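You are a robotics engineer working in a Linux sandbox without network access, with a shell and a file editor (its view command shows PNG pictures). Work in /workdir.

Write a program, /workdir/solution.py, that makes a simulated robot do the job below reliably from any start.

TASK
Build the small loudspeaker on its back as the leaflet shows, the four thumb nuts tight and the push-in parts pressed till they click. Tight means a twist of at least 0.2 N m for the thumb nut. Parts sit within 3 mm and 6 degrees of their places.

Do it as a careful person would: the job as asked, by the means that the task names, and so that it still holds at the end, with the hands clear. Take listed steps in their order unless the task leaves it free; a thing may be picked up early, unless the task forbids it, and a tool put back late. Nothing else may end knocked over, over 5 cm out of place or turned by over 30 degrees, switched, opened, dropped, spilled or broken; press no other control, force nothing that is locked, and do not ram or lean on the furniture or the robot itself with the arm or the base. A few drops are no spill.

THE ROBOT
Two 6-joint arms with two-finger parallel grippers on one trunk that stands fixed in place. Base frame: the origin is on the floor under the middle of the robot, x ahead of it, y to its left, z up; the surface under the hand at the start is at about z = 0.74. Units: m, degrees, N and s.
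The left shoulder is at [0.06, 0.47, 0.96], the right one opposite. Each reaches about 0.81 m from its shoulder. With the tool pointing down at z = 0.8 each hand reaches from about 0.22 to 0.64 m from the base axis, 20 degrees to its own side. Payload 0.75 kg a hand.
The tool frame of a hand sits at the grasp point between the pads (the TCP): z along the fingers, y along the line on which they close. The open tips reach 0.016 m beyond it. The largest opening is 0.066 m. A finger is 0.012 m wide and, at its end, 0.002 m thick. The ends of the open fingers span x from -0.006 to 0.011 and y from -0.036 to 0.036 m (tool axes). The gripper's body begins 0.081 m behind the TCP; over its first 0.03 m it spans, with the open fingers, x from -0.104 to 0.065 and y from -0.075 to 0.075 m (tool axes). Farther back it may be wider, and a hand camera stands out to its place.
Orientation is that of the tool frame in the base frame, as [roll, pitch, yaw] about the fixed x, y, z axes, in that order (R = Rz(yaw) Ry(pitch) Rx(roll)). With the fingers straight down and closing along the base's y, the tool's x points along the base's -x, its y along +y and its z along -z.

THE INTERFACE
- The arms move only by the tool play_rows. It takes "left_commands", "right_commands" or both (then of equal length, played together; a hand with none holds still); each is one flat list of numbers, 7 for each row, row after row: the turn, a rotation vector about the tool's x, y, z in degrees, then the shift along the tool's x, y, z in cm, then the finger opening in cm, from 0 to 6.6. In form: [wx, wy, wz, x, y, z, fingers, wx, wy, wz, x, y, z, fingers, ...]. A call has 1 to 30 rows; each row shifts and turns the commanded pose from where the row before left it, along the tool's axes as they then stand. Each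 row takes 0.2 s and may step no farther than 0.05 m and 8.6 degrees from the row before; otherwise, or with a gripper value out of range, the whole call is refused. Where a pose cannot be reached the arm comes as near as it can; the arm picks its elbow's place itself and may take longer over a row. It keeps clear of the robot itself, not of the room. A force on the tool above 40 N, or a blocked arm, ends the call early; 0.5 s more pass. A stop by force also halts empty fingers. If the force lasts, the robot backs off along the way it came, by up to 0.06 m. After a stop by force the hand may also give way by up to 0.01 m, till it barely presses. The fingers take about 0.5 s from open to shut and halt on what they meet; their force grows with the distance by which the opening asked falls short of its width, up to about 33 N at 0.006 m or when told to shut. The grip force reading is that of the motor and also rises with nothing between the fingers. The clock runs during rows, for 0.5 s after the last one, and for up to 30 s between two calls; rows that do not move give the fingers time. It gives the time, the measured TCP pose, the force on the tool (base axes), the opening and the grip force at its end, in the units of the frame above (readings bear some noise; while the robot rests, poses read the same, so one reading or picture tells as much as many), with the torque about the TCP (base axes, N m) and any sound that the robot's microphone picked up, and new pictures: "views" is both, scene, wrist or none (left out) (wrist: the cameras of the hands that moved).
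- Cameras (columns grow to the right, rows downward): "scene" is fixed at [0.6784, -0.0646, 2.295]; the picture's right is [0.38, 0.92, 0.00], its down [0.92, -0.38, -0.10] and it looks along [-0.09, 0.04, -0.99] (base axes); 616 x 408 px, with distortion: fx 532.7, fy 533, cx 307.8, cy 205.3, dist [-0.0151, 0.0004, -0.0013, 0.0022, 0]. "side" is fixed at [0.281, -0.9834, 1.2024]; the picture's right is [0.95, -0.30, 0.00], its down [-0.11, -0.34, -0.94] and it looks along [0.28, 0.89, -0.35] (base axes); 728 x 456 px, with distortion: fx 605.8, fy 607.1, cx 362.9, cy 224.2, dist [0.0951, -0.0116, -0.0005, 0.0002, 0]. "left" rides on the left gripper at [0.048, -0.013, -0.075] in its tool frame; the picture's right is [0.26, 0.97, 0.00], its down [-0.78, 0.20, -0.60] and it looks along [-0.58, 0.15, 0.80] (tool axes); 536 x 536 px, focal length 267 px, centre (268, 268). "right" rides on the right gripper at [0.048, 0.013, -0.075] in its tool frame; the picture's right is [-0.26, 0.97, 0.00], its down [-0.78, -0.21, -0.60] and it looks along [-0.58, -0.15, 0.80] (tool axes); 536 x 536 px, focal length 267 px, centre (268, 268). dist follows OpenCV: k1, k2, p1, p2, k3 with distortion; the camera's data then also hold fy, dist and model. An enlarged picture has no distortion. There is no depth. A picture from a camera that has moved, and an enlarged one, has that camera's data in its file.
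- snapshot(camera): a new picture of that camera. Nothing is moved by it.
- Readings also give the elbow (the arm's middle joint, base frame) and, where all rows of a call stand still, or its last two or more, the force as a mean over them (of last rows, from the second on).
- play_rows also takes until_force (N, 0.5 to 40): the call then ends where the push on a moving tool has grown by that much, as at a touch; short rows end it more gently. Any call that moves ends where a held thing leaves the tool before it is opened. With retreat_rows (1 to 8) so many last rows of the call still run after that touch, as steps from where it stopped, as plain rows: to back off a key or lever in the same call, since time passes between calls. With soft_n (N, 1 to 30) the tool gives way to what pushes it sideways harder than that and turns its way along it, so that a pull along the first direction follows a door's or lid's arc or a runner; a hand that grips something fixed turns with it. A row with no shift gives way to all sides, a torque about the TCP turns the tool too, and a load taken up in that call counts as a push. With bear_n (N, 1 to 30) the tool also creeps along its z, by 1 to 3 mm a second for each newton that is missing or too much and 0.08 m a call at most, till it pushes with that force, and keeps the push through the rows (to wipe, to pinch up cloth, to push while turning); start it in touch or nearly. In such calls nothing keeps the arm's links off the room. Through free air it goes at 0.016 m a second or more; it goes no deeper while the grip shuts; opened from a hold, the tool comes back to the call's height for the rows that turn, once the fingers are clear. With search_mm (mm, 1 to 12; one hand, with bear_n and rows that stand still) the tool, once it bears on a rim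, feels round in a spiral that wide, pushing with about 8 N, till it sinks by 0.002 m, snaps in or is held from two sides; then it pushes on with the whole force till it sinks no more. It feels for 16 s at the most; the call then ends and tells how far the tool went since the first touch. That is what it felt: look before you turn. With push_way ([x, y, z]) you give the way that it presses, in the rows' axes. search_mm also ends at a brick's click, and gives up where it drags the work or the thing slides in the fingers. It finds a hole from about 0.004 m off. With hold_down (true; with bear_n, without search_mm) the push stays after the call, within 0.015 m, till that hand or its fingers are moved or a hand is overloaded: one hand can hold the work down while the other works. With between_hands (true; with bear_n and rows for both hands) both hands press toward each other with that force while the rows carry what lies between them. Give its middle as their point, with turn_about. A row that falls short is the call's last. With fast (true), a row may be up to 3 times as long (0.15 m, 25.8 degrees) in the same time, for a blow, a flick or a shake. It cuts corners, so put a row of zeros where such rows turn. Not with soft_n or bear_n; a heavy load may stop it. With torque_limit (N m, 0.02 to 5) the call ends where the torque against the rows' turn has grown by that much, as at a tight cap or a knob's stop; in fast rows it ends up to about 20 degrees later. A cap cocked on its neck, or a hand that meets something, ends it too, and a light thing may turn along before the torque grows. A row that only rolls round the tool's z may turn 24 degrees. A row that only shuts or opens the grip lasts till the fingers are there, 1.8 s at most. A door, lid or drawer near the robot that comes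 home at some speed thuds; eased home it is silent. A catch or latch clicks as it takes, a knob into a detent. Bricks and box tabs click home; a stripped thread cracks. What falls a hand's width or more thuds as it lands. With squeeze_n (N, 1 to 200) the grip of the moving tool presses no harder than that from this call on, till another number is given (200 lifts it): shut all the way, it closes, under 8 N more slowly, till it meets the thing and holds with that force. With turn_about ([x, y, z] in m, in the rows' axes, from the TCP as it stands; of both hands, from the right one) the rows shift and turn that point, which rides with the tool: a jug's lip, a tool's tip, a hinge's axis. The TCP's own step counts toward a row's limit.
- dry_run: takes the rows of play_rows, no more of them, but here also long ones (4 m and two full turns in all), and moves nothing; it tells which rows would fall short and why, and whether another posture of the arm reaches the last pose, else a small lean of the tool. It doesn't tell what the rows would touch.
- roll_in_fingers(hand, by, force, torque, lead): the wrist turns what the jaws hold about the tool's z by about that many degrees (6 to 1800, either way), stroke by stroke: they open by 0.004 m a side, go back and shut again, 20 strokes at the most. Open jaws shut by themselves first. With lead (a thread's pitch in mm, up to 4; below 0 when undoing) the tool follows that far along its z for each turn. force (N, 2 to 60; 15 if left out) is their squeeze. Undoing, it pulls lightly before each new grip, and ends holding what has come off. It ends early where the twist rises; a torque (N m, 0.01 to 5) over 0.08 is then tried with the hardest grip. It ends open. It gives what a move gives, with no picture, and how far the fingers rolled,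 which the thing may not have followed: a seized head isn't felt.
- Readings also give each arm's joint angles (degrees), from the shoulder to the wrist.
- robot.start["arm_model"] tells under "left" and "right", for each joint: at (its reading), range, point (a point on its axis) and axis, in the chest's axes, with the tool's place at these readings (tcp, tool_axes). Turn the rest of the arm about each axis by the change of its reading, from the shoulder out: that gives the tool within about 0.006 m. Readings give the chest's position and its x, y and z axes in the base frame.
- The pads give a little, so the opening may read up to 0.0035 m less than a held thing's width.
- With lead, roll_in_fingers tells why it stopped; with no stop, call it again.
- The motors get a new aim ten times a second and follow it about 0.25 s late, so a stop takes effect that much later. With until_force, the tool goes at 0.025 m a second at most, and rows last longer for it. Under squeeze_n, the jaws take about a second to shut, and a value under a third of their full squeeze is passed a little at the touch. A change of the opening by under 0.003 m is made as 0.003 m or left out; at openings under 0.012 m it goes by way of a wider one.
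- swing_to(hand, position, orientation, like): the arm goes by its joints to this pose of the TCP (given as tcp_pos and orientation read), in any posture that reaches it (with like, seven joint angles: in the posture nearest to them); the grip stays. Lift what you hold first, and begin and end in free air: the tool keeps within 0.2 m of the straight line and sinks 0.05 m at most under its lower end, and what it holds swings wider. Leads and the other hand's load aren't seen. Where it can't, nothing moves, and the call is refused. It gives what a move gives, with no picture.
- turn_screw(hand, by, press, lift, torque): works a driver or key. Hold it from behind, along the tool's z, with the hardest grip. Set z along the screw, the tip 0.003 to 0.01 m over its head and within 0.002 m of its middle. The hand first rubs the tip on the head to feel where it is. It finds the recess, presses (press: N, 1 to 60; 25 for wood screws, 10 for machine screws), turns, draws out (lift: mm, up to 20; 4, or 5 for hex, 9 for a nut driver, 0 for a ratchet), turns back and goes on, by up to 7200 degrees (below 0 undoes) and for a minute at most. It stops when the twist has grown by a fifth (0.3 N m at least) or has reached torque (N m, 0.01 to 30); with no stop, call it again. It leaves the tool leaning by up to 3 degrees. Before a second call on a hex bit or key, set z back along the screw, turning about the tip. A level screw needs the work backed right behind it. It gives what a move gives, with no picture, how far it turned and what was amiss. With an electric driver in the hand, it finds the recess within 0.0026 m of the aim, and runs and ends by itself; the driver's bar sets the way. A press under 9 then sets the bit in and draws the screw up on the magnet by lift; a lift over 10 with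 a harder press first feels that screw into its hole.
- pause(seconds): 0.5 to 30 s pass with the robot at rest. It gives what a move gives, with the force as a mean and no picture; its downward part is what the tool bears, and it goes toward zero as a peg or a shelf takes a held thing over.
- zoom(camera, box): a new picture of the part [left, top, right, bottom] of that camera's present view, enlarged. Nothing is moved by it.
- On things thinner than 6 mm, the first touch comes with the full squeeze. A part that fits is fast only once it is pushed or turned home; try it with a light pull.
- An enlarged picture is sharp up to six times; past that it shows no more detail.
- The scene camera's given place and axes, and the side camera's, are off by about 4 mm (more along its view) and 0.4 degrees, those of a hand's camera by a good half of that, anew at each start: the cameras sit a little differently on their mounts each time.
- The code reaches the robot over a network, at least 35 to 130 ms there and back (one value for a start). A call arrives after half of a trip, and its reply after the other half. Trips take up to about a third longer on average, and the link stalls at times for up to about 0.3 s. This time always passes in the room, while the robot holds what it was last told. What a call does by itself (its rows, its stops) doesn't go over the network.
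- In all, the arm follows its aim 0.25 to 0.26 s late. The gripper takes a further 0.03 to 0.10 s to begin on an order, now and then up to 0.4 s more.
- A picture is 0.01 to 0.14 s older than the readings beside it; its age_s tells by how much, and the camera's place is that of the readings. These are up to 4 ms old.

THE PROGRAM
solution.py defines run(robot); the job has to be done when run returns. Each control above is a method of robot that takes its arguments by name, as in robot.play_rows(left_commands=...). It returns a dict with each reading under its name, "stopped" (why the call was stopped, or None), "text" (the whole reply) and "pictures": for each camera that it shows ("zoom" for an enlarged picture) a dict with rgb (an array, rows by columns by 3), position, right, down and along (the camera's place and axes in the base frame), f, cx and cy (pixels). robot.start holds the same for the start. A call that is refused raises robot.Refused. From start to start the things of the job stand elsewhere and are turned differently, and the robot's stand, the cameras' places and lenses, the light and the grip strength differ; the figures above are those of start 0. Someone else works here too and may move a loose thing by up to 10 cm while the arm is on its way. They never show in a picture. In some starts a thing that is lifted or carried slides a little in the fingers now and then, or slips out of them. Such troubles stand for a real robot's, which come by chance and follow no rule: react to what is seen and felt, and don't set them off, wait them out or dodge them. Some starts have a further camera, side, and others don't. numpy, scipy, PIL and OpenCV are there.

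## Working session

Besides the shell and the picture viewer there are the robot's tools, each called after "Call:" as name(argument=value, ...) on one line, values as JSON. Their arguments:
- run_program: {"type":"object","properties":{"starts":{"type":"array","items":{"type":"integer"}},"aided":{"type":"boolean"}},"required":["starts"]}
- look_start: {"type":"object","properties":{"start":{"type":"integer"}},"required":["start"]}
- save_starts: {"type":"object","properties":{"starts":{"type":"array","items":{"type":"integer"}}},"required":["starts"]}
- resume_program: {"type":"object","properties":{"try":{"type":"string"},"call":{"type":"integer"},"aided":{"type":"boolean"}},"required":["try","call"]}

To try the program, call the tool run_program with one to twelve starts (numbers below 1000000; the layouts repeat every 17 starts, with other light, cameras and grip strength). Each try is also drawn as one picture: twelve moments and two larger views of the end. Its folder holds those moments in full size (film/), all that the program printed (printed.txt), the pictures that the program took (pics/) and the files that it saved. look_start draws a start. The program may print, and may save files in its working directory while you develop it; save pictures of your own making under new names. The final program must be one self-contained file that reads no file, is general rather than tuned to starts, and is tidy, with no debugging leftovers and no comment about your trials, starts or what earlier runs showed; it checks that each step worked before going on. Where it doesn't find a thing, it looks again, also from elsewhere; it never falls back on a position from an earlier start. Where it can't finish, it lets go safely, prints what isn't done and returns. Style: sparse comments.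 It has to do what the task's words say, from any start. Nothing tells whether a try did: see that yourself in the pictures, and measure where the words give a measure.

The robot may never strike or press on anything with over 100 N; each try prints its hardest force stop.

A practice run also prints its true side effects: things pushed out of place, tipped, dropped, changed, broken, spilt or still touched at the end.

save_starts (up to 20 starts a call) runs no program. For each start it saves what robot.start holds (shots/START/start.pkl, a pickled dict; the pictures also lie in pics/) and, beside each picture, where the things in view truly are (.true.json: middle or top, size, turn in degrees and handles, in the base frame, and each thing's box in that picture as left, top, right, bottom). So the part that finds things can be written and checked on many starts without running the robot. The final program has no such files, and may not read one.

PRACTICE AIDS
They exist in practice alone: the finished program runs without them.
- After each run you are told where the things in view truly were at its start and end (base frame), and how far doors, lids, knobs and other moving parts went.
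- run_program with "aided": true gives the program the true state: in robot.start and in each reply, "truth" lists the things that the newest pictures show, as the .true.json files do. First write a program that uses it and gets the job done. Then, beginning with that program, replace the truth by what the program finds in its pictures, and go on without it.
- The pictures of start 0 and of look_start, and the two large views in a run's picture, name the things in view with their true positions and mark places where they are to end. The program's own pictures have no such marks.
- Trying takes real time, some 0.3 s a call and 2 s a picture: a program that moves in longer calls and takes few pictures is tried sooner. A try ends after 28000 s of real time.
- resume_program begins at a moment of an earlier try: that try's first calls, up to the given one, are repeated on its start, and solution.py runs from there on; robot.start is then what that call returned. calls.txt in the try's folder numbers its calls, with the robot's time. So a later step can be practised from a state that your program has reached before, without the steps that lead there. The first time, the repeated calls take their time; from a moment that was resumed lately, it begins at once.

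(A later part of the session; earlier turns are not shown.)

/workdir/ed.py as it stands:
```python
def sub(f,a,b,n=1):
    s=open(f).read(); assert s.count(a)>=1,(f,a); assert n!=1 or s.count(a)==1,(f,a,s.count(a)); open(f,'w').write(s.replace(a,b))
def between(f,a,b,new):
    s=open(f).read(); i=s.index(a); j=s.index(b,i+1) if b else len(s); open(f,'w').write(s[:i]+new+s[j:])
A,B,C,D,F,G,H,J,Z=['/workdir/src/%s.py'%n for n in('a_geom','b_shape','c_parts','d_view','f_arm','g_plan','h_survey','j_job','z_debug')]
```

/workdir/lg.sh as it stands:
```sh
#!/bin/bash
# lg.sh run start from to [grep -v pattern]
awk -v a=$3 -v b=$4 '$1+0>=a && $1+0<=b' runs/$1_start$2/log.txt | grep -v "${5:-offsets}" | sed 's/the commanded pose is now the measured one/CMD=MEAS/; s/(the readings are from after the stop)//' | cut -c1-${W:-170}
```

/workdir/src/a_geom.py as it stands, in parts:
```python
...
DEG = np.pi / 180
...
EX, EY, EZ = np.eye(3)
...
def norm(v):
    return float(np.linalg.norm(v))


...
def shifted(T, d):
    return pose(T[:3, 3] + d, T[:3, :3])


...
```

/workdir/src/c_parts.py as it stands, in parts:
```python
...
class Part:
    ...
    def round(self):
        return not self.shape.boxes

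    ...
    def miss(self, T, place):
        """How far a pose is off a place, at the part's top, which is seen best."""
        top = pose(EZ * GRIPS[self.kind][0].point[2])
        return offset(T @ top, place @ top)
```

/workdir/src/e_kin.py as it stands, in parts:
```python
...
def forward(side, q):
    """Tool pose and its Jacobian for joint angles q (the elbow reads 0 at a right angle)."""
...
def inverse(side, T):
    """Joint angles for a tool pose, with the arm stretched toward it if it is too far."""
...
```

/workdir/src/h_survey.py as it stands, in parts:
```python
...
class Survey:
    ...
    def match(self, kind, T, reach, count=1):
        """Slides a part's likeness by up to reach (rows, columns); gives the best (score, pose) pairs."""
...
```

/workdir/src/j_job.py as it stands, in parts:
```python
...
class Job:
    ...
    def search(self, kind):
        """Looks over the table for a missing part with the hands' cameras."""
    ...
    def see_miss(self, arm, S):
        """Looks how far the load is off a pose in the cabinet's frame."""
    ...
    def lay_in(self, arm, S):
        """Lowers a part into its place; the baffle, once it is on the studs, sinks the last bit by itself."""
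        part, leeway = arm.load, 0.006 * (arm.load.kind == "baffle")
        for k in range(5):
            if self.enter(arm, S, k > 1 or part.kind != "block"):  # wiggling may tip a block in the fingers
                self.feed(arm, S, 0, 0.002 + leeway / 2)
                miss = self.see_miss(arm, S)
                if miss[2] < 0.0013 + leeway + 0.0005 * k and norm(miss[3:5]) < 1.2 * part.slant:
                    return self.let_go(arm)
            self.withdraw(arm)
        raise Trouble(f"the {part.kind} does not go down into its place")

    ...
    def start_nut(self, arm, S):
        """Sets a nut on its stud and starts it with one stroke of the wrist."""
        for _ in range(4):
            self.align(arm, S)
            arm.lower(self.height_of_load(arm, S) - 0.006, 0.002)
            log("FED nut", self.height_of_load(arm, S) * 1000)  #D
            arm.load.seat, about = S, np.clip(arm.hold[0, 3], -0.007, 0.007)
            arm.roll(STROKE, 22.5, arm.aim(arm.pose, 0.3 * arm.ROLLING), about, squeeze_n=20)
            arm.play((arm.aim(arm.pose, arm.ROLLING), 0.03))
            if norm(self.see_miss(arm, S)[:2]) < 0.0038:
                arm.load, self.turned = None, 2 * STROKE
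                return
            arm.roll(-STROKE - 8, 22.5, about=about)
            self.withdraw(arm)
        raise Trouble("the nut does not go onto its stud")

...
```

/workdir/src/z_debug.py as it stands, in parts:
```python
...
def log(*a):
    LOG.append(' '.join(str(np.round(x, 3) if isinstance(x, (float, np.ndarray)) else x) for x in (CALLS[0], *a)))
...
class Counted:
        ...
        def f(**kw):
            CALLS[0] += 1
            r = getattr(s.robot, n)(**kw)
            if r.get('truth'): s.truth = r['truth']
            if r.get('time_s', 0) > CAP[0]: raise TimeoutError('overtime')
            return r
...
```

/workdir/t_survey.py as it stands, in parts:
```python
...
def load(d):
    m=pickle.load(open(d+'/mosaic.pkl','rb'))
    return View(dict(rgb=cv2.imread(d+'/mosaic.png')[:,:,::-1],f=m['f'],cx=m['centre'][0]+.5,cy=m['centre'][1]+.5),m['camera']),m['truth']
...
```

```bash
cd /workdir && grep -l "lost the nut" runs/0[234]*/log.txt; cat > t75.py <<'E'
import glob,re,numpy as np
R=[]
for d in sorted(glob.glob('runs/03[3-9]_*')+glob.glob('runs/04*')):
    try: L=open(d+'/log.txt').read().splitlines()
    except: continue
    for i,l in enumerate(L):
        if 'FED nut' in l:
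            fed=float(l.split()[-1]); slid=0
            for j in range(i+1,min(i+16,len(L))):
                slid|='SLID' in L[j]
                if 'MISS nut' in L[j]:
                    v=[np.array(x.split(),float) for x in re.findall(r'\[([^\]]*)\]',L[j])]
                    t=re.findall(r'\[([^\]]*)\]',L[j+1]) if 'TRUTH' in L[j+1] else None
                    nxt=' '.join(L[j+1:j+5])
                    q=[x for x in L[i:j] if re.search('fit \d+ nut',x)][-1].split()[5]
                    R.append((d[5:],L[j].split()[0],fed,round(np.hypot(*v[0][:2]),1),v[0][2],round(np.hypot(*v[1][:2]),1),slid,q,t and t[1],t and L[j+1].split('] ')[1].split()[1],'AGAIN' in nxt)); break
A=np.array([r[2:6] for r in R]); print(len(R)); print(np.percentile(A,[1,10,50,90,97,99],axis=0).round(1))
for r in R:
    if r[3]>1.8 or r[4]>7.6 or r[5]>5.5 or r[6] or r[-1]: print(r)
E
python3 t75.py 2>&1 | grep -v Warn | cut -c1-150
```

```text
runs/024_start53/log.txt
runs/030_start71/log.txt
runs/030_start82/log.txt
runs/033_start87/log.txt
runs/033_start98/log.txt
runs/034_start106/log.txt
runs/034_start107/log.txt
runs/034_start108/log.txt
runs/034_start109/log.txt
runs/034_start110/log.txt
runs/034_start117/log.txt
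runs/041_start184/log.txt
  q=[x for x in L[i:j] if re.search('fit \d+ nut',x)][-1].split()[5]
367
[[4.2 0.1 1.8 0.5]
 [5.  0.4 3.2 1. ]
 [5.6 1.1 4.3 1.9]
 [6.3 1.8 5.1 3.5]
 [6.7 2.3 5.9 4.5]
 [7.5 2.8 6.6 4.9]]
('033_start100', '499', 4.219, np.float64(0.8), np.float64(3.9), np.float64(1.9), 1, '0.92', '0.829, 0.843', '0', False)
('033_start101', '396', 5.636, np.float64(1.9), np.float64(2.7), np.float64(1.5), 0, '0.79', '0.829, 0.843', '0', False)
('033_start88', '229', 6.915, np.float64(0.5), np.float64(6.9), np.float64(4.7), 1, '0.81', '0.829, 0.843', '0', False)
('033_start89', '270', 5.285, np.float64(0.5), np.float64(3.4), np.float64(3.5), 1, '0.96', '0.829, 0.843', '0', False)
('033_start89', '375', 5.698, np.float64(0.6), np.float64(4.9), np.float64(4.1), 1, '0.91', '0.829, 0.843', '0', False)
('033_start89', '422', 5.498, np.float64(0.7), np.float64(4.8), np.float64(1.6), 1, '0.95', '0.829, 0.843', '0', False)
('033_start90', '617', 5.215, np.float64(0.7), np.float64(4.0), np.float64(3.3), 1, '0.94', '0.829, 0.843', '0', False)
('033_start94', '214', 6.227, np.float64(2.0), np.float64(2.1), np.float64(1.3), 0, '0.77', '0.829, 0.843', '0', False)
('033_start94', '394', 5.816, np.float64(1.2), np.float64(5.6), np.float64(3.5), 1, '0.92', '0.829, 0.843', '0', False)
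('033_start96', '296', 5.948, np.float64(2.4), np.float64(2.8), np.float64(1.8), 0, '0.76', '0.829, 0.843', '0', True)
('033_start96', '427', 4.847, np.float64(2.2), np.float64(3.2), np.float64(1.5), 0, '0.8', '0.829, 0.843', '0', True)
('033_start98', '401', 5.444, np.float64(2.1), np.float64(3.0), np.float64(1.9), 0, '0.78', '0.829, 0.843', '0', False)
('033_start99', '394', 4.903, np.float64(1.5), np.float64(4.8), np.float64(1.8), 1, '0.99', '0.829, 0.843', '0', False)
('034_start102', '293', 4.751, np.float64(1.6), np.float64(4.6), np.float64(4.9), 1, '0.86', '0.829, 0.843', '0', False)
('034_start102', '398', 5.565, np.float64(2.1), np.float64(2.8), np.float64(1.6), 0, '0.77', '0.829, 0.843', '0', False)
('034_start105', '341', 5.466, np.float64(2.4), np.float64(3.1), np.float64(1.2), 0, '0.8', '0.829, 0.843', '0', False)
('034_start106', '258', 5.419, np.float64(0.4), np.float64(4.2), np.float64(3.6), 1, '0.92', '0.829, 0.843', '0', False)
('034_start106', '300', 5.638, np.float64(2.1), np.float64(3.9), np.float64(3.8), 0, '0.79', '0.829, 0.843', '0', False)
('034_start106', '445', 5.353, np.float64(2.0), np.float64(3.1), np.float64(1.6), 0, '0.77', '0.829, 0.843', '0', False)
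('034_start107', '367', 3.508, np.float64(2.3), np.float64(3.6), np.float64(0.9), 0, '0.89', '0.829, 0.843', '0', False)
('034_start108', '285', 6.115, np.float64(1.2), np.float64(5.7), np.float64(5.0), 1, '0.76', '0.829, 0.843', '0', False)
('034_start108', '360', 18.467, np.float64(9.4), np.float64(18.9), np.float64(1.9), 0, '0.89', '0.829, 0.843', '0', True)
('034_start109', '279', 6.162, np.float64(1.1), np.float64(4.9), np.float64(2.1), 1, '0.91', '0.829, 0.843', '0', False)
('034_start110', '392', 5.252, np.float64(2.3), np.float64(3.0), np.float64(1.1), 0, '0.85', '0.829, 0.843', '0', False)
('034_start114', '284', 4.861, np.float64(3.1), np.float64(1.7), np.float64(2.0), 0, '0.77', '0.829, 0.843', '0', False)
('034_start94', '279', 5.597, np.float64(0.8), np.float64(3.9), np.float64(3.8), 1, '0.89', '0.829, 0.843', '0', False)
('034_start94', '384', 5.1, np.float64(2.2), np.float64(3.4), np.float64(1.6), 0, '0.8', '0.829, 0.843', '0', False)
('036_start111', '251', 5.16, np.float64(2.0), np.float64(3.0), np.float64(3.1), 0, '0.75', '0.829, 0.843', '0', False)
('036_start112', '323', 4.815, np.float64(2.5), np.float64(2.8), np.float64(2.2), 0, '0.79', '0.829, 0.843', '0', False)
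('036_start118', '427', 5.97, np.float64(1.4), np.float64(6.1), np.float64(4.6), 1, '0.87', '0.829, 0.843', '0', False)
('037_start132', '456', 3.436, np.float64(3.4), np.float64(6.1), np.float64(13.4), 1, '0.64', '0.83, 0.846', '176', False)
('037_start135', '557', 4.945, np.float64(1.9), np.float64(3.8), np.float64(1.4), 0, '0.77', '0.829, 0.843', '0', False)
('037_start138', '400', 18.402, np.float64(2.1), np.float64(18.2), np.float64(0.8), 0, '0.91', '0.829, 0.843', '0', False)
('037_start140', '366', 6.053, np.float64(0.8), np.float64(3.7), np.float64(3.2), 1, '0.95', '0.829, 0.843', '0', False)
('037_start141', '433', 6.082, np.float64(1.9), np.float64(4.1), np.float64(0.9), 0, '0.96', '0.829, 0.843', '0', False)
('038_start124', '224', 4.945, np.float64(0.5), np.float64(3.9), np.float64(3.6), 1, '0.92', '0.829, 0.843', '0', False)
('038_start143', '256', 5.489, np.float64(1.5), np.float64(3.9), np.float64(3.3), 1, '0.97', '0.829, 0.843', '0', False)
('038_start145', '280', 5.605, np.float64(0.5), np.float64(3.9), np.float64(3.5), 1, '0.93', '0.829, 0.843', '0', False)
('038_start146', '250', 5.769, np.float64(1.2), np.float64(3.6), np.float64(4.5), 1, '0.85', '0.829, 0.843', '0', False)
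('038_start146', '293', 6.313, np.float64(2.2), np.float64(4.8), np.float64(3.5), 0, '0.88', '0.829, 0.843', '0', False)
('038_start146', '333', 5.438, np.float64(0.8), np.float64(4.6), np.float64(1.5), 1, '0.97', '0.829, 0.843', '0', False)
('038_start147', '255', 5.722, np.float64(0.7), np.float64(4.8), np.float64(3.4), 1, '0.94', '0.829, 0.843', '0', False)
('038_start148', '211', 5.786, np.float64(1.1), np.float64(4.0), np.float64(3.3), 1, '0.93', '0.829, 0.843', '0', False)
('038_start151', '421', 4.832, np.float64(1.8), np.float64(5.2), np.float64(4.1), 1, '0.87', '0.829, 0.843', '0', False)
('039_start154', '378', 7.76, np.float64(0.4), np.float64(4.6), np.float64(3.7), 1, '0.84', '0.829, 0.843', '0', False)
('040_start156', '206', 5.943, np.float64(0.6), np.float64(3.8), np.float64(3.8), 1, '0.9', '0.829, 0.843', '0', False)
('040_start156', '309', 5.637, np.float64(1.4), np.float64(5.5), np.float64(4.7), 1, '0.91', '0.829, 0.843', '0', False)
('040_start164', '247', 5.663, np.float64(1.3), np.float64(4.3), np.float64(3.1), 1, '0.94', '0.829, 0.843', '0', False)
('040_start165', '191', 5.356, np.float64(1.1), np.float64(3.9), np.float64(3.4), 1, '0.93', '0.829, 0.843', '0', False)
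('040_start165', '321', 4.436, np.float64(2.5), np.float64(1.6), np.float64(2.6), 0, '0.72', '0.829, 0.843', '0', False)
('040_start167', '219', 5.764, np.float64(2.0), np.float64(2.7), np.float64(2.7), 0, '0.75', '0.829, 0.843', '0', False)
('040_start168', '277', 4.99, np.float64(1.0), np.float64(3.4), np.float64(3.4), 1, '0.96', '0.829, 0.843', '0', False)
('040_start169', '296', 5.092, np.float64(0.9), np.float64(3.6), np.float64(3.1), 1, '0.85', '0.829, 0.843', '0', False)
('040_start169', '407', 5.315, np.float64(2.1), np.float64(4.3), np.float64(1.9), 0, '0.85', '0.829, 0.843', '0', False)
('040_start172', '350', 5.439, np.float64(2.0), np.float64(3.2), np.float64(2.2), 0, '0.79', '0.829, 0.843', '0', False)
('040_start174', '261', 5.4, np.float64(1.4), np.float64(3.6), np.float64(3.5), 1, '0.96', '0.829, 0.843', '0', False)
('041_start176', '315', 5.605, np.float64(2.1), np.float64(3.3), np.float64(1.9), 0, '0.82', '0.829, 0.843', '0', False)
('041_start177', '370', 5.495, np.float64(2.6), np.float64(1.9), np.float64(2.9), 0, '0.85', '0.829, 0.843', '0', False)
('041_start179', '274', 5.951, np.float64(0.8), np.float64(3.8), np.float64(3.5), 1, '0.93', '0.829, 0.843', '0', False)
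('041_start180', '220', 5.811, np.float64(0.2), np.float64(5.0), np.float64(1.8), 1, '0.94', '0.829, 0.843', '0', False)
('041_start181', '312', 5.914, np.float64(0.8), np.float64(3.9), np.float64(3.4), 1, '0.96', '0.829, 0.843', '0', False)
('041_start182', '290', 5.816, np.float64(1.9), np.float64(3.8), np.float64(1.8), 0, '0.83', '0.829, 0.843', '0', False)
('041_start182', '371', 5.376, np.float64(2.7), np.float64(2.4), np.float64(1.9), 0, '0.78', '0.829, 0.843', '0', False)
('041_start184', '220', 6.632, np.float64(3.2), np.float64(9.3), np.float64(7.7), 1, '0.79', '0.831, 0.846', '3', False)
('041_start184', '412', 5.941, np.float64(1.9), np.float64(3.0), np.float64(1.7), 0, '0.76', '0.829, 0.843', '0', False)
('041_start185', '287', 5.458, np.float64(1.2), np.float64(3.7), np.float64(3.3), 1, '0.98', '0.829, 0.843', '0', False)
('041_start190', '225', 5.449, np.float64(0.5), np.float64(4.1), np.float64(3.2), 1, '0.95', '0.829, 0.843', '0', False)
('041_start190', '352', 6.36, np.float64(0.3), np.float64(5.4), np.float64(3.9), 1, '0.95', '0.829, 0.843', '0', False)
```

```bash
cd /workdir && python3 - <<'E'
from ed import *
sub(J, """            if norm(self.see_miss(arm, S)[:2]) < 0.0038:
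""", """            miss = self.see_miss(arm, S)
            if norm(miss[:2]) < 0.0038 and miss[2] < 0.0072:
""")
E
W=170 ./lg.sh 041 175 452 468 "offsets\|rise\|fit " | cut -c1-170 | tail -32; echo; W=170 ./lg.sh 041 175 566 579 "offsets\|rise\|fit " | cut -c1-170 | tail -24
```

```text
452 call l 850.2 [295.3 -12.2 839.3] 48.8 [2.9, -5.2, 4.3] 0.03 127.8
452 SUNK 2.318
453 call l 853.2 [295.7 -12.4 838.4] 48.8 [5.1, -9.8, 18.6] -0.03 127.8
454 call l 854.0 [295.7 -12.4 838.5] 48.8 [-0.5, 1.2, 9.6] -0.04 127.8
454 swing [-0.0 -0.0 0.1] [-0.1 0.0 -0.0] lead 0.0 r 0.532
454 PRESSED 14 1.487
455 call l 857.0 [295.6 -12.  839.2] 48.8 [3.4, -5.9, 31.3] -0.17 127.6
456 call l 857.9 [295.4 -12.  839.4] 48.8 [-1.2, 1.3, 10.9] -0.07 127.6
456 swing [-0.2 -0.0 0.2] [0.0 0.1 -0.0] lead 0.0 r 0.532
456 PRESSED 28 2.355
457 call l 858.9 [296.8 -12.1 839.9] 65.5 [1.2, 0.5, 7.4] -0.02 127.6
458 call l 860.2 [296.6 -12.5 863.9] 65.9 [-1.0, 1.6, -7.5] 0.0 127.6
459 call l 861.2 [296.1 -12.9 864.7] 41.7 [0.2, -2.8, -5.0] -0.03 127.6
460 call l 862.3 [296.  -12.5 872.4] 41.7 [0.3, 1.7, -7.9] -0.03 127.6
461 call l 864.8 [293.  -16.7 888.2] 41.7 [-8.6, 19.2, -2.5] 0.06 0.3
461 swing [-1.0 3.1 -7.5] [0.9 0.4 0.4] lead -0.0 r 0.538
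462 call l 866.8 [295.9 -20.1 878.2] 41.7 [2.2, -3.5, 4.4] -0.04 -0.3
462 descend miss [2.0 -0.3 2.3] [-0.6 -0.4 -0.2] lead [-0.1 -0.4  0.1 -0.4 -0.1 -0.2]
464 call l 869.4 [292.9 -18.3 856.5] 41.7 [2.1, -5.2, 4.8] -0.04 0.0
464 descend miss [-1.3 0.5 0.6] [0.0 0.2 0.2] lead [-0.  -0.2 -0.1 -0.2 -0.1 -0. ]
465 call l 873.2 [292.2 -15.4 848. ] 41.7 [1.2, -3.7, 35.0] 0.04 0.2 heard: snap
466 call l 874.0 [291.8 -15.4 848.3] 41.7 [-0.6, 0.6, 10.1] 0.0 0.2
466 swing [-0.4 -0.0 0.3] [-0.0 0.0 -0.1] lead 0.0 r 0.533
466 TOP PRESSED -1.777
467 call l 875.4 [291.3 -16.  880.7] 41.7 [-0.4, 0.9, -7.7] -0.02 0.3
467 TOP CLICK
468 SEATED tweeter 0.716 [1.0 -0.8 -1.1] [0.4 2.5 0.0] ['snap']
468 TRUTH tweeter [0.295, -0.013, 0.818] -32.0 0 [0.802, 0.834]
468 TRUTH cabinet [0.296, 0.046, 0.785] -91.0 0 [0.74, 0.831]
468 CHECKPOINT woofer
468 INSTALL woofer left [0.413 0.272 0.74 ]

567 call l 1027.4 [341.3  11.5 838.8] 30.4 [-2.5, 2.1, 12.2] 0.04 -117.2
567 swing [-0.3 0.0 0.3] [0.0 -0.0 -0.0] lead 0.0 r 0.533
567 PRESSED 28 2.001
568 call l 1028.4 [340.4   9.1 839.8] 53.0 [-0.6, -0.3, 6.6] 0.02 -117.2
569 call l 1029.8 [339.6   9.9 864.3] 53.4 [-1.7, 1.7, -6.9] 0.01 -117.2
570 call l 1030.8 [339.8   9.7 866.3] 28.5 [2.1, -4.7, -5.8] 0.03 -117.2
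571 call l 1031.9 [339.5  10.6 875.1] 28.5 [-0.5, 1.9, -7.5] 0.09 -117.2
572 call l 1034.2 [343.2  10.1 887.6] 28.5 [-11.6, 18.1, -2.3] -0.02 -0.2
572 swing [-2.6 1.8 -7.2] [0.8 0.4 -0.4] lead -0.0 r 0.538
573 call l 1036.2 [346.    8.4 875.9] 28.5 [3.3, -3.0, 5.4] -0.03 -0.1
573 descend miss [0.2 0.1 0.9] [-0.1 -0.3 -0.2] lead [-0.1 -0.2  0.  -0.2 -0.3 -0.3]
575 call l 1038.8 [345.8   8.7 853.6] 28.5 [2.7, -3.9, 4.7] -0.02 0.0
575 descend miss [-0.1 0.2 -1.2] [0.1 -0.1 0.1] lead [-0.  -0.2 -0.1 -0.3 -0.1 -0.2]
576 call l 1042.6 [345.2  10.7 847.5] 28.5 [3.6, -4.3, 35.1] -0.13 0.1 heard: snap
577 call l 1043.4 [344.9  10.8 847.8] 28.5 [-1.2, 0.9, 10.9] -0.09 0.1
577 swing [-0.3 0.1 0.3] [0.1 0.1 -0.0] lead 0.0 r 0.536
577 TOP PRESSED -1.456
578 call l 1044.8 [344.4  10.6 881.5] 28.5 [-0.9, 1.5, -7.7] 0.01 0.1
578 TOP CLICK
579 SEATED vent 0.992 [0.0 -0.6 0.3] [0.1 -0.2 -0.0] ['snap']
579 TRUTH vent [0.345, 0.015, 0.808] 112.0 0 [0.782, 0.833]
579 TRUTH cabinet [0.296, 0.046, 0.785] -91.0 0 [0.74, 0.831]
579 CHECKPOINT knob
579 INSTALL knob right [ 0.526 -0.211  0.74 ]
```

```bash
cd /workdir && W=200 ./lg.sh 041 185 208 222 "offsets\|rise\|fit " | cut -c1-200; grep -n "stopped" runs/041_start185/log.txt | grep -v "tight\|torque" | cut -c1-260 | head -5; echo; W=170 ./lg.sh 041 182 606 650 "offsets\|rise\|fit \| call \|descend" | cut -c1-150
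```

```text
208 TRUTH baffle [0.525, -0.147, 0.752] 48.0 0 [0.74, 0.763]
209 call r 340.7 [ 532.4 -126.8  756.7] 60.1 [-3.4, -1.7, 4.6] -0.06 -99.2
209 descend miss [-1.0 -1.7 -2.3] [-0.5 -0.1 -0.1] lead [-0.2 -0.3 -0.4  0.1  0.1 -0.4]
210 call r 343.1 [ 534.8 -125.4  759.7] 60.1 [3.0, 2.3, 2.7] -0.02 -99.8
210 descend miss [1.4 -0.3 0.7] [0.2 -0.1 0.1] lead [-0.1 -0.3 -0.4 -0.   0.1 -0.2]
211 call r 344.7 [ 534.9 -125.9  759.3] 43.2 [6.8, 6.2, 9.4] -0.07 -99.9
211 GRIP baffle gap 43.2 width 44.2
212 call r 346.4 [ 536.8 -124.7  797.5] 43.2 [-0.2, -0.2, -10.4] 0.0 -99.9
213 hold baffle [ 0.8 17.1 18.7] [ 0.002 -0.003 -1.   ]
214 call r 349.2 [ 537.2 -124.5  878.9] 43.2 [0.4, 2.2, -9.6] -0.02 -100.1
215 call r 352.1 [363.3  15.1 856.2] 43.3 [-4.9, -7.8, -7.2] -0.03 28.6 stops so far: 1, the hardest at 40 N stopped (right hand): the force on the tool passed its limit at 40 N ; CMD=MEAS
215 SWING STOPPED
216 call r 353.9 [358.6   7.  931.5] 43.3 [15.8, 24.8, -1.6] -0.02 28.1 stops so far: 1, the hardest at 40 N
217 call r 356.1 [309.   47.3 931.8] 43.3 [12.1, 26.4, -0.8] 0.03 62.4 stops so far: 1, the hardest at 40 N
218 call r 357.1 [307.9  47.2 931.8] 43.3 [-7.0, -17.2, -5.8] -0.01 63.3 stops so far: 1, the hardest at 40 N
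218 swing [2.8 2.7 35.0] [3.2 -1.6 0.1] lead -5.6 r 0.56
219 SLID [0.7 -0.1 -0.2] [0.1 -11.6 -0.6]
219 hold baffle [ 0.5 17.1 17.7] [ 0.204  0.004 -0.979]
219 MISS baffle [3.3 2.8 76.3] [3.1 -13.3 1.0]
219 TRUTH baffle [0.309, 0.056, 0.926] -87.0 14 [0.889, 0.962]
220 call r 363.4 [309.7  47.  861.4] 43.2 [2.4, 3.5, 1.9] 0.0 60.7 stops so far: 1, the hardest at 40 N
220 descend miss [1.2 2.5 7.6] [0.7 -0.4 -0.0] lead [-0.1  0.   0.7  0.  -0.3 -0.3]
221 hold baffle [ 0.5 17.1 17.7] [ 0.204  0.005 -0.979]
221 MISS baffle [1.4 2.6 7.7] [0.6 -0.4 -0.0]
221 TRUTH baffle [0.31, 0.055, 0.857] -88.0 1 [0.843, 0.871]
222 call r 368.6 [307.3  43.6 853.9] 43.2 [1.8, 3.1, 1.1] 0.01 60.6 stops so far: 1, the hardest at 40 N
222 descend miss [-1.2 -0.9 0.2] [0.0 0.2 -0.1] lead [-0.1  0.3  0.1 -0.1 -0.  -0.3]
581:215 call r 352.1 [363.3  15.1 856.2] 43.3 [-4.9, -7.8, -7.2] -0.03 28.6 stops so far: 1, the hardest at 40 N stopped (right hand): the force on the tool passed its limit at 40 N (the readings are from after the stop); the commanded pose is now the measured
668:244 call r 403.7 [ 276.7 -150.3  756.7] 33.8 [3.2, 4.3, -2.7] -0.06 97.0 stops so far: 2, the hardest at 44 N stopped in row 1 (right hand): the force on the tool passed its limit at 44 N (the readings are from after the stop); the commanded pose is now th

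607 hold vent [ 3.  -0.1 58.9] [-0.005  0.005 -1.   ]
607 MISS vent [-0.3 2.1 -1.9] [0.5 0.2 -0.2]
607 TRUTH vent [0.356, 0.018, 0.853] -131.0 1 [0.827, 0.879]
609 hold vent [ 3.9 -0.1 58.6] [-0.02   0.004 -1.   ]
609 MISS vent [1.9 0.3 -0.8] [-0.1 -0.8 -0.0]
609 TRUTH vent [0.357, 0.016, 0.854] -131.0 0 [0.828, 0.879]
611 hold vent [ 3.2 -0.2 58.9] [-0.008  0.006 -1.   ]
611 MISS vent [-0.5 -2.6 6.3] [-0.4 0.3 -0.1]
611 TRUTH vent [0.356, 0.014, 0.861] -131.0 0 [0.835, 0.886]
612 FED vent 39.956 limit 38.8
614 WIGGLED vent 39.618
616 WIGGLED vent 36.848
617 SUNK 24.84
617 AGAIN
620 swing [0.6 3.3 -7.9] [0.8 0.2 -0.1] lead -0.0 r 0.54
621 SLID [-19.9 -0.4 11.3] [-0.3 27.8 0.1]
621 hold vent [-16.9   0.5  48. ] [ 0.462 -0.008 -0.887]
621 MISS vent [-19.0 3.1 44.2] [-0.0 28.1 -0.0]
621 TRUTH vent [0.347, 0.019, 0.897] -111.0 33 [0.864, 0.93]
623 hold vent [-17.8   0.6  47.4] [ 0.481 -0.009 -0.877]
623 MISS vent [-0.9 -0.5 6.9] [-0.7 1.3 -0.0]
623 TRUTH vent [0.354, 0.016, 0.862] -113.0 5 [0.834, 0.889]
625 hold vent [-17.    0.4  47.8] [ 0.465 -0.007 -0.885]
625 MISS vent [0.1 -1.0 -0.9] [0.0 -1.0 0.0]
625 TRUTH vent [0.354, 0.015, 0.854] -113.0 4 [0.827, 0.881]
627 hold vent [-17.9   0.6  47.4] [ 0.483 -0.009 -0.876]
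627 MISS vent [-1.5 -2.0 0.8] [-0.1 1.2 0.2]
627 TRUTH vent [0.354, 0.015, 0.856] -113.0 5 [0.829, 0.883]
629 hold vent [-17.2   0.5  47.8] [ 0.469 -0.008 -0.883]
629 MISS vent [1.0 -0.7 -0.4] [0.0 -1.0 -0.2]
629 TRUTH vent [0.355, 0.016, 0.854] -114.0 3 [0.828, 0.881]
630 FED vent 41.091 limit 38.8
632 WIGGLED vent 40.235
634 WIGGLED vent 39.787
634 AGAIN
636 swing [-0.8 -0.4 3.3] [-0.3 -0.2 0.2] lead -5.6 r 0.537
637 hold vent [-17.1   0.5  47.9] [ 0.478 -0.006 -0.878]
637 MISS vent [-0.6 -0.8 43.2] [-0.2 0.4 0.1]
637 TRUTH vent [0.351, 0.016, 0.9] -113.0 11 [0.87, 0.929]
639 hold vent [-17.3   0.5  47.6] [ 0.482 -0.007 -0.876]
639 MISS vent [-0.7 0.6 0.1] [-0.1 0.1 0.4]
639 TRUTH vent [0.351, 0.017, 0.856] -112.0 11 [0.827, 0.886]
641 hold vent [-17.1   0.5  47.7] [ 0.479 -0.005 -0.878]
641 MISS vent [0.6 0.0 -0.5] [0.4 0.0 -0.1]
641 TRUTH vent [0.352, 0.016, 0.856] -113.0 11 [0.827, 0.885]
642 FED vent 40.011 limit 38.8
644 WIGGLED vent 38.77
645 SUNK 15.04
646 TROUBLE the vent slipped out of the fingers ['  File "solution.py", line 825, in bear', '    self.send([STILL] * rows, bear_n=force, push_way=(way
649 swing [2.1 -3.9 4.9] [-0.8 -0.2 -0.4] lead -5.6 r 0.29
```

```bash
cd /workdir && W=170 ./lg.sh 041 182 594 617 "offsets\|rise\|TRUTH" | cut -c1-150; grep -c SLID runs/041_start185/log.txt; grep SLID runs/041_start185/log.txt | head; W=170 ./lg.sh 041 185 240 247 "offsets\|rise\|fit " | cut -c1-150; grep -h "SWING STOPPED" -B1 runs/03[4-9]*/log.txt runs/04*/log.txt | grep call | cut -c1-110
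```

```text
594 call l 1075.5 [474.5 151.7 798.7] 32.8 [4.8, -3.1, 8.0] -0.01 54.2
594 GRIP vent gap 32.8 width 34.0
595 call l 1076.7 [474.7 149.7 834.7] 32.8 [-0.7, -0.9, -6.2] 0.0 54.2
596 fit 198 vent q 0.78 n 162 [0.5 -0.1 0.0] [-0.3 -0.4 -0.0]
596 hold vent [ 2.7 -0.2 59.2] [ 0.     0.007 -1.   ]
597 call l 1078.8 [474.5 149.7 877.2] 32.8 [-0.5, 0.7, -6.6] 0.0 54.0
598 call l 1082.0 [351.8  13.3 908. ] 32.8 [10.2, -15.2, 2.3] 0.05 -122.9
598 swing [-0.5 2.1 -20.1] [1.8 1.2 0.4] lead -0.0 r 0.54
599 fit 199 vent q 0.84 n 165 [-0.0 0.3 0.3] [0.5 -0.1 -0.0]
599 hold vent [ 3.1 -0.3 58.9] [-0.007  0.008 -1.   ]
599 fit 200 baffle q 0.97 n 144 [0.2 -0.2 0.1] [-0.0 0.0 -0.0]
599 MISS vent [-1.4 4.4 20.2] [1.9 0.6 0.3]
600 call l 1084.6 [352.9  12.5 885.6] 32.8 [3.9, -5.4, 3.6] -0.02 -123.6
600 descend miss [0.5 1.6 -2.2] [0.3 0.5 0.1] lead [-0.2 -0.7  0.2 -0.1 -0.5 -0.2]
601 fit 201 vent q 0.81 n 166 [-0.1 0.3 0.3] [0.4 -0.1 -0.0]
601 hold vent [ 3.  -0.2 58.9] [-0.006  0.006 -1.   ]
601 fit 202 baffle q 0.99 n 132 [0.1 0.3 0.0] [-0.0 0.0 -0.0]
601 MISS vent [-0.1 1.5 -2.1] [0.2 0.6 0.1]
602 call l 1087.4 [351.1  10.2 883.7] 32.8 [5.6, -6.9, 3.7] 0.02 -123.2
602 descend miss [-1.3 -1.0 -4.1] [0.2 0.1 0.1] lead [-0.1 -0.9  0.2 -0.1 -0.3 -0. ]
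603 fit 203 vent q 0.82 n 165 [-0.1 0.4 0.3] [0.5 -0.1 -0.0]
603 hold vent [ 3.1 -0.3 58.9] [-0.006  0.009 -1.   ]
603 fit 204 baffle q 0.99 n 135 [0.2 -0.2 0.2] [-0.1 0.0 0.0]
603 MISS vent [-1.5 -0.3 -4.3] [0.3 0.1 0.1]
604 call l 1090.2 [352.3  11.9 882.4] 32.8 [5.4, -9.1, 1.8] -0.02 -123.5
604 descend miss [-0.2 1.0 -5.6] [0.4 0.1 -0.1] lead [-0.1 -1.1 -0.1 -0.2 -0.1 -0. ]
605 fit 205 vent q 0.8 n 166 [-0.2 0.2 0.3] [0.3 0.0 -0.0]
605 hold vent [ 3.  -0.2 58.9] [-0.005  0.005 -1.   ]
605 fit 206 baffle q 1.0 n 133 [0.2 0.3 -0.1] [-0.0 0.0 -0.0]
605 MISS vent [-0.4 0.9 -5.2] [0.1 0.1 -0.1]
606 call l 1093.1 [352.2  12.7 885.7] 32.8 [7.0, -10.0, 1.5] 0.01 -123.6
606 descend miss [-0.4 1.5 -1.9] [0.5 0.2 -0.2] lead [-0.1 -1.2 -0.  -0.2 -0.2 -0.1]
607 fit 207 vent q 0.81 n 165 [-0.2 0.2 0.2] [0.3 -0.0 -0.0]
607 hold vent [ 3.  -0.1 58.9] [-0.005  0.005 -1.   ]
607 fit 208 baffle q 0.98 n 132 [-0.2 0.2 -0.1] [0.0 0.0 -0.0]
607 MISS vent [-0.3 2.1 -1.9] [0.5 0.2 -0.2]
608 call l 1095.9 [353.6  11.2 886.8] 32.8 [5.3, -9.1, 3.4] -0.02 -123.5
608 descend miss [1.4 0.1 -0.9] [-0.1 -0.0 0.0] lead [-0.1 -1.2 -0.  -0.2 -0.2 -0.2]
609 fit 209 vent q 0.86 n 165 [0.8 0.2 0.6] [0.3 -0.9 0.0]
609 hold vent [ 3.9 -0.1 58.6] [-0.02   0.004 -1.   ]
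609 fit 210 baffle q 1.0 n 118 [0.2 -0.2 0.1] [-0.0 0.0 0.0]
609 MISS vent [1.9 0.3 -0.8] [-0.1 -0.8 -0.0]
610 call l 1098.7 [352.6   8.5 894.9] 32.8 [2.2, -3.1, 4.6] 0.0 -123.7
610 descend miss [0.1 -2.4 7.4] [-0.6 -0.4 -0.1] lead [-0.1 -1.1  0.2 -0.2 -0.3 -0.1]
611 fit 211 vent q 0.84 n 165 [0.0 0.2 0.3] [0.4 -0.2 0.0]
611 hold vent [ 3.2 -0.2 58.9] [-0.008  0.006 -1.   ]
611 fit 212 baffle q 1.0 n 133 [0.5 -0.6 0.8] [-0.2 -0.0 0.0]
611 MISS vent [-0.5 -2.6 6.3] [-0.4 0.3 -0.1]
612 call l 1100.9 [353.9  10.5 881.3] 32.8 [9.9, -10.9, 14.0] 0.02 -123.7
612 FED vent 39.956 limit 38.8
613 call l 1101.9 [354.3  10.7 881.1] 32.8 [9.0, -11.9, 15.1] 0.05 -123.7
614 call l 1107.0 [354.4  11.3 881. ] 32.8 [-0.3, 2.6, 8.3] 0.06 -123.6
614 WIGGLED vent 39.618
615 call l 1108.0 [354.6  11.3 881. ] 32.8 [2.1, 0.4, 11.2] -0.03 -123.8
616 call l 1113.1 [356.3  13.2 878.3] 32.4 [-2.4, 9.0, 5.7] -0.07 -123.3
616 WIGGLED vent 36.848
617 call l 1115.7 [369.3  12.3 866.3] 30.4 [11.5, -7.2, 25.8] 0.0 -123.7
617 SUNK 24.84
617 AGAIN
3
42 SLID [0.5 0.2 -7.1] [0.3 -0.6 0.0]
219 SLID [0.7 -0.1 -0.2] [0.1 -11.6 -0.6]
287 SLID [-1.3 0.8 -0.3] [-3.5 -3.1 -0.2]
240 call r 398.9 [ 281.1 -144.7  816.2] 25.6 [3.0, 3.2, -6.7] -0.01 98.0 stops so far: 1, the hardest at 40 N
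240 swing [2.3 1.0 0.2] [0.2 -0.0 -0.0] lead -5.6 r 0.381
241 hold nut [ 2.9 -0.2 16.5] [-0.013 -0.005 -1.   ]
242 call r 401.2 [ 279.3 -146.2  768.1] 25.6 [0.4, 2.2, 4.8] -0.1 97.5 stops so far: 1, the hardest at 40 N
242 descend miss [0.7 -0.5 0.3] [-0.1 0.3 0.3] lead [-0.  -0.2  0.2 -0.2 -0.4  0. ]
243 call r 402.8 [ 279.4 -146.2  756.2] 25.5 [-1.8, -0.2, 10.9] -0.05 97.5 stops so far: 1, the hardest at 40 N
244 call r 403.7 [ 276.7 -150.3  756.7] 33.8 [3.2, 4.3, -2.7] -0.06 97.0 stops so far: 2, the hardest at 44 N stopped in row 1 (right hand): the force
245 call r 404.9 [ 281.  -144.9  787.7] 46.4 [0.2, 1.2, -7.3] -0.02 97.2 stops so far: 2, the hardest at 44 N
245 RELAY nut right tilt 47.0 pen 0.0 [ 0.276 -0.156  0.74 ] [0. 0. 1.] [0.455 0.07  0.74 ] [-0. -0.  1.]
246 call r 407.1 [ 281.5 -144.6  788.5] 46.4 [1.0, 1.5, -7.2] 0.05 97.2 stops so far: 2, the hardest at 44 N
247 call r 408.4 [ 283.9 -141.   820.6] 46.4 [0.0, -0.7, -7.4] 0.01 97.2 stops so far: 2, the hardest at 44 N
181 call r 261.0 [469.7 -95.8 825.6] 44.2 [-13.8, -14.3, -5.3] -0.03 -31.7 stops so far: 1, the hardest at 40 
275 call r 451.0 [442.6 -74.8 853.5] 43.1 [-15.8, -20.9, -3.7] -0.03 -46.0 stops so far: 2, the hardest at 40 
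404 call r 676.0 [ 533.3 -210.1  818.3] 24.4 [10.5, 5.6, -2.1] -0.04 38.7 stops so far: 1, the hardest at 40 N
205 call r 288.5 [453.8 -75.4 844.7] 43.5 [-15.6, -21.7, -3.9] -0.11 -39.9 stops so far: 1, the hardest at 40 
452 call l 664.3 [377.1 -25.1 870.7] 24.2 [-15.1, 23.1, -8.1] 0.03 27.3 stops so far: 2, the hardest at 40 N s
565 call l 813.3 [367.8 -40.3 872.8] 25.9 [-16.0, 23.7, -9.1] 0.0 11.1 stops so far: 1, the hardest at 40 N st
571 call l 820.4 [379.6 -28.1 921.5] 24.5 [-16.3, 25.7, -13.0] 0.05 -1.0 stops so far: 3, the hardest at 40 N 
202 call r 291.9 [374.   10.8 857.6] 43.2 [-7.8, -11.9, -4.9] -0.01 23.8 stops so far: 1, the hardest at 40 N 
219 call r 309.6 [386.7  -8.4 871.9] 43.1 [-12.8, -20.9, -5.1] -0.03 30.7 stops so far: 1, the hardest at 40 N
215 call r 352.1 [363.3  15.1 856.2] 43.3 [-4.9, -7.8, -7.2] -0.03 28.6 stops so far: 1, the hardest at 40 N s
```

```bash
cd /workdir && for f in $(grep -l "SWING STOPPED" runs/03[4-9]*/log.txt runs/04*/log.txt); do echo "== $f"; grep -B3 -A9 "SWING STOPPED" $f | grep " call \|SLID\|hold\|swing" | cut -c1-105 | head -8; done | head -90
```

```text
== runs/034_start107/log.txt
180 call r 258.4 [ 629.3 -406.   845.5] 43.1 [-0.4, 0.1, -11.0] -0.01 99.2
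181 call r 261.0 [469.7 -95.8 825.6] 44.2 [-13.8, -14.3, -5.3] -0.03 -31.7 stops so far: 1, the hardest a
182 call r 266.3 [300.9  32.7 887.1] 44.1 [11.8, 25.3, -3.3] -0.06 -112.5 stops so far: 1, the hardest at
183 SLID [-0.5 -0.8 -3.3] [-7.4 8.8 -1.2]
183 hold baffle [  2.4 -16.4  15.7] [ 0.157 -0.134 -0.978]
274 call r 448.3 [ 629.  -409.3  846.4] 43.1 [4.4, 0.0, -9.0] 0.0 100.8 stops so far: 1, the hardest at 4
275 call r 451.0 [442.6 -74.8 853.5] 43.1 [-15.8, -20.9, -3.7] -0.03 -46.0 stops so far: 2, the hardest a
276 call r 454.9 [300.4  22.6 880.2] 43.1 [11.6, 25.0, -2.4] -0.05 -114.7 stops so far: 2, the hardest at
== runs/034_start117/log.txt
403 call r 674.1 [ 520.7 -361.1  795.8] 24.4 [-0.8, -0.2, -7.0] 0.06 -10.9
404 call r 676.0 [ 533.3 -210.1  818.3] 24.4 [10.5, 5.6, -2.1] -0.04 38.7 stops so far: 1, the hardest at
405 call r 679.8 [439.3  50.7 802.4] 24.4 [16.5, 18.6, -5.1] 0.12 130.1 stops so far: 1, the hardest at 4
406 hold nut [-2.1 -0.3 17. ] [ 0.467  0.005 -0.884]
407 call r 682.1 [445.   58.1 787.6] 24.4 [-0.5, 0.7, 3.9] 0.1 127.8 stops so far: 1, the hardest at 40 N
408 call r 684.7 [446.2  57.3 757.5] 24.4 [-4.1, -3.6, 5.9] 0.12 126.0 stops so far: 1, the hardest at 40
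409 call r 685.6 [449.8  56.1 758. ] 46.2 [-11.7, -14.3, 8.2] -0.06 126.0 stops so far: 1, the hardest at
410 call r 687.2 [454.6  58.8 808.7] 46.2 [-0.8, 1.0, -6.8] -0.07 127.2 stops so far: 1, the hardest at 4
== runs/036_start124/log.txt
204 call r 285.9 [ 630.3 -407.1  842.1] 43.2 [-1.7, -0.4, -10.8] -0.04 98.3
205 call r 288.5 [453.8 -75.4 844.7] 43.5 [-15.6, -21.7, -3.9] -0.11 -39.9 stops so far: 1, the hardest a
206 call r 290.5 [453.  -85.6 911.9] 43.2 [22.3, 21.6, -1.7] 0.03 -38.9 stops so far: 1, the hardest at 4
207 call r 295.9 [304.2  33.2 877.3] 43.2 [11.7, 23.1, -4.2] 0.02 -112.0 stops so far: 1, the hardest at 
208 hold baffle [  2.5 -16.9  16.5] [ 0.075 -0.05  -0.996]
== runs/037_start138/log.txt
451 call l 662.9 [364.7 -46.6 885. ] 24.2 [-3.7, 7.1, -13.6] -0.01 8.9 stops so far: 1, the hardest at 40
452 call l 664.3 [377.1 -25.1 870.7] 24.2 [-15.1, 23.1, -8.1] 0.03 27.3 stops so far: 2, the hardest at 4
453 call l 665.6 [375.7 -26.9 891.3] 24.2 [1.8, -4.4, -17.4] 0.04 26.7 stops so far: 2, the hardest at 40
454 call l 666.9 [378.7 -23.4 886.5] 24.2 [-8.1, 14.5, -6.7] 0.08 29.5 stops so far: 3, the hardest at 40
454 TROUBLE the left arm was stopped ['  File "solution.py", line 747, in swing', '    self.creep(goal)',
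455 call l 668.0 [376.1 -20.2 868.7] 24.2 [3.2, -5.7, -1.8] 0.0 29.5 stops so far: 4, the hardest at 40 N
456 call l 669.3 [375.1 -19.1 900. ] 24.2 [-1.3, 2.6, -15.1] 0.04 29.5 stops so far: 4, the hardest at 40
== runs/037_start139/log.txt
564 call l 812.1 [361.8 -50.5 884.2] 25.9 [-2.8, 4.8, -16.1] 0.02 20.0
565 call l 813.3 [367.8 -40.3 872.8] 25.9 [-16.0, 23.7, -9.1] 0.0 11.1 stops so far: 1, the hardest at 40
566 call l 814.9 [366.  -40.8 885.2] 25.9 [4.3, -7.8, -19.7] 0.03 11.6 stops so far: 1, the hardest at 40
567 call l 815.7 [365.9 -40.7 894.2] 25.9 [6.4, -10.8, -20.4] -0.03 11.6 stops so far: 1, the hardest at 
568 call l 817.0 [380.6 -27.1 893. ] 25.6 [-1.0, 1.0, -3.6] -0.05 -1.5 stops so far: 2, the hardest at 40
568 TROUBLE the left arm was stopped ['  File "solution.py", line 747, in swing', '    self.creep(goal)',
569 call l 818.5 [378.  -25.6 914.5] 24.5 [2.9, -4.1, -18.3] -0.01 -1.3 stops so far: 2, the hardest at 4
570 call l 819.3 [378.9 -27.5 934.4] 24.5 [-0.9, 1.6, -17.0] -0.02 -1.3 stops so far: 2, the hardest at 4
== runs/038_start151/log.txt
201 call r 289.0 [ 536.8 -124.4  879.3] 43.2 [1.6, 0.9, -9.2] -0.03 -99.3
202 call r 291.9 [374.   10.8 857.6] 43.2 [-7.8, -11.9, -4.9] -0.01 23.8 stops so far: 1, the hardest at 
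203 call r 293.7 [366.4   0.2 920.8] 43.2 [16.7, 25.1, -1.0] -0.01 23.8 stops so far: 1, the hardest at 4
204 call r 295.9 [312.3  47.6 920.4] 43.2 [12.1, 25.9, -1.7] 0.03 63.2 stops so far: 1, the hardest at 40
205 call r 296.7 [311.6  47.1 921.6] 43.2 [-6.6, -15.7, -7.2] 0.03 63.5 stops so far: 1, the hardest at 4
205 swing [1.7 2.7 27.7] [2.5 -1.4 0.0] lead -5.6 r 0.563
206 hold baffle [ 2.4 16.9 15.6] [ 0.038  0.02  -0.999]
== runs/039_start158/log.txt
218 call r 306.5 [ 629.3 -283.2  879.5] 43.1 [-1.4, -0.3, -9.6] 0.0 -110.3
219 call r 309.6 [386.7  -8.4 871.9] 43.1 [-12.8, -20.9, -5.1] -0.03 30.7 stops so far: 1, the hardest at
220 call r 311.1 [384.7 -14.7 920.7] 43.1 [18.7, 25.1, -0.5] 0.03 30.3 stops so far: 1, the hardest at 40
221 call r 313.3 [306.1  35.4 918.4] 43.1 [13.5, 28.2, -0.7] 0.01 64.2 stops so far: 1, the hardest at 40
222 call r 314.0 [304.3  34.5 913.9] 43.1 [9.5, 17.7, -1.0] 0.08 64.9 stops so far: 1, the hardest at 40 
222 swing [3.7 2.8 19.4] [1.9 -1.1 0.1] lead -5.6 r 0.555
223 hold baffle [ 2.1 17.3 16.2] [ 0.055 -0.008 -0.998]
== runs/041_start185/log.txt
214 call r 349.2 [ 537.2 -124.5  878.9] 43.2 [0.4, 2.2, -9.6] -0.02 -100.1
215 call r 352.1 [363.3  15.1 856.2] 43.3 [-4.9, -7.8, -7.2] -0.03 28.6 stops so far: 1, the hardest at 4
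216 call r 353.9 [358.6   7.  931.5] 43.3 [15.8, 24.8, -1.6] -0.02 28.1 stops so far: 1, the hardest at 4
217 call r 356.1 [309.   47.3 931.8] 43.3 [12.1, 26.4, -0.8] 0.03 62.4 stops so far: 1, the hardest at 40
218 call r 357.1 [307.9  47.2 931.8] 43.3 [-7.0, -17.2, -5.8] -0.01 63.3 stops so far: 1, the hardest at 
218 swing [2.8 2.7 35.0] [3.2 -1.6 0.1] lead -5.6 r 0.56
```

```bash
cd /workdir && cat > t76.py <<'E'
from dev import *
F=pickle.load(open('runs/041_start185/fits.pkl','rb'))
a=[f for f in F if f['call']==213][0]['tool']; b=[f for f in F if f['call']==221][0]['tool']
a=shifted(a,EZ*(.879-a[2,3])); b=shifted(b,EZ*(.897-b[2,3]))
qa,qb=inverse('right',a),inverse('right',b); print(qa/DEG,qb/DEG)
for k in np.linspace(0,1,11):
    q=qa+(qb-qa)*k; T=forward('right',q)[0]; print(round(k,1),T[:3,3]*1000,q[5]/DEG,T[:3,2])
E
python3 t76.py; sed -n '214,217p' runs/041_start185/calls.txt; grep -n "^215 call" runs/041_start185/log.txt | cut -c1-600
```

```text
[  35.41   52.91  -50.16   -0.61   86.03 -102.13] [ 60.02  55.77 -58.37  10.22  97.65  59.66]
0.0 [ 533.48 -136.05  879.  ] -102.13372426572606 [ 0.02  0.   -1.  ]
0.1 [ 515.28 -113.91  880.39] -85.95482354597465 [ 0.    0.01 -1.  ]
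0.2 [496.03 -92.73 881.87] -69.77592282622324 [-0.02  0.02 -1.  ]
0.3 [475.79 -72.58 883.44] -53.597022106471826 [-0.04  0.03 -1.  ]
0.4 [454.6  -53.5  885.11] -37.41812138672042 [-0.06  0.03 -1.  ]
0.5 [432.54 -35.55 886.87] -21.23922066696902 [-0.08  0.03 -1.  ]
0.6 [409.65 -18.76 888.72] -5.0603199472175975 [-0.11  0.03 -0.99]
0.7 [386.02  -3.19 890.66] 11.11858077253381 [-0.13  0.03 -0.99]
0.8 [361.7   11.13 892.68] 27.297481492285204 [-0.15  0.03 -0.99]
0.9 [336.76  24.17 894.8 ] 43.476382212036626 [-0.17  0.02 -0.98]
1.0 [311.29  35.89 897.  ] 59.65528293178802 [-0.2   0.01 -0.98]
214 349.2 s play_rows
215 352.1 s swing_to
216 353.9 s play_rows
217 356.1 s play_rows
581:215 call r 352.1 [363.3  15.1 856.2] 43.3 [-4.9, -7.8, -7.2] -0.03 28.6 stops so far: 1, the hardest at 40 N stopped (right hand): the force on the tool passed its limit at 40 N (the readings are from after the stop); the commanded pose is now the measured one
```

```bash
cd /workdir && cat > t77.py <<'E'
import glob,re,numpy as np,collections
R=collections.defaultdict(list)
for d in sorted(glob.glob('runs/03[89]_*')+glob.glob('runs/04*')):
    L=open(d+'/log.txt').read().splitlines(); held=None; g0=None; gap=None; prev=None; pos=None
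    for l in L:
        m=re.match(r'\d+ GRIP (\w+) gap ([\d.]+)',l)
        if m: held,g0=m[1],float(m[2])
        m=re.match(r'\d+ call (\w) [\d.]+ \[([^\]]*)\] ([\d.-]+)',l)
        if m: gap=float(m[3]); prev,pos=pos,np.array(m[2].split(),float)
        m=re.match(r'\d+ swing \[([^\]]*)\] \[([^\]]*)\] lead ([\d.-]+) r ([\d.]+)',l)
        if m and prev is not None and np.linalg.norm(prev-pos)>30:
            k=held if held and abs(gap-g0)<2.5 else 'empty'; k=k if k in('baffle','woofer','empty') else 'light'
            R[k,float(m[3])!=0,float(m[4])>.5].append(float(m[1].split()[2]))
for k in sorted(R): print(k,len(R[k]),np.percentile(R[k],[0,1,10,50,90,100]).round(0))
E
python3 t77.py
```

```text
('baffle', False, True) 35 [-25. -25. -23.  -2.  -0.   0.]
('baffle', True, False) 19 [ 3.  3.  4.  6.  9. 10.]
('baffle', True, True) 12 [ 5.  5.  6.  9. 12. 12.]
('empty', False, False) 446 [-8. -7. -6. -5. -0.  1.]
('empty', False, True) 589 [-14. -13. -12.  -8.  -7.  -3.]
('empty', True, False) 1042 [-2. -1.  3.  4.  5.  8.]
('empty', True, True) 119 [-1. -0.  1.  3.  6. 12.]
('light', False, False) 140 [-13. -12.  -7.  -6.  -4.  -2.]
('light', False, True) 212 [-38. -36. -13.  -9.  -7.  -6.]
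('light', True, False) 380 [-1. -0.  2.  4.  6. 19.]
('light', True, True) 161 [-3. -1.  0.  4.  8. 37.]
('woofer', False, False) 19 [4. 4. 4. 5. 5. 6.]
('woofer', False, True) 11 [-6. -5.  2.  7.  8. 14.]
('woofer', True, False) 28 [ 8.  9.  9. 13. 14. 18.]
('woofer', True, True) 7 [10. 10. 15. 19. 19. 20.]
```

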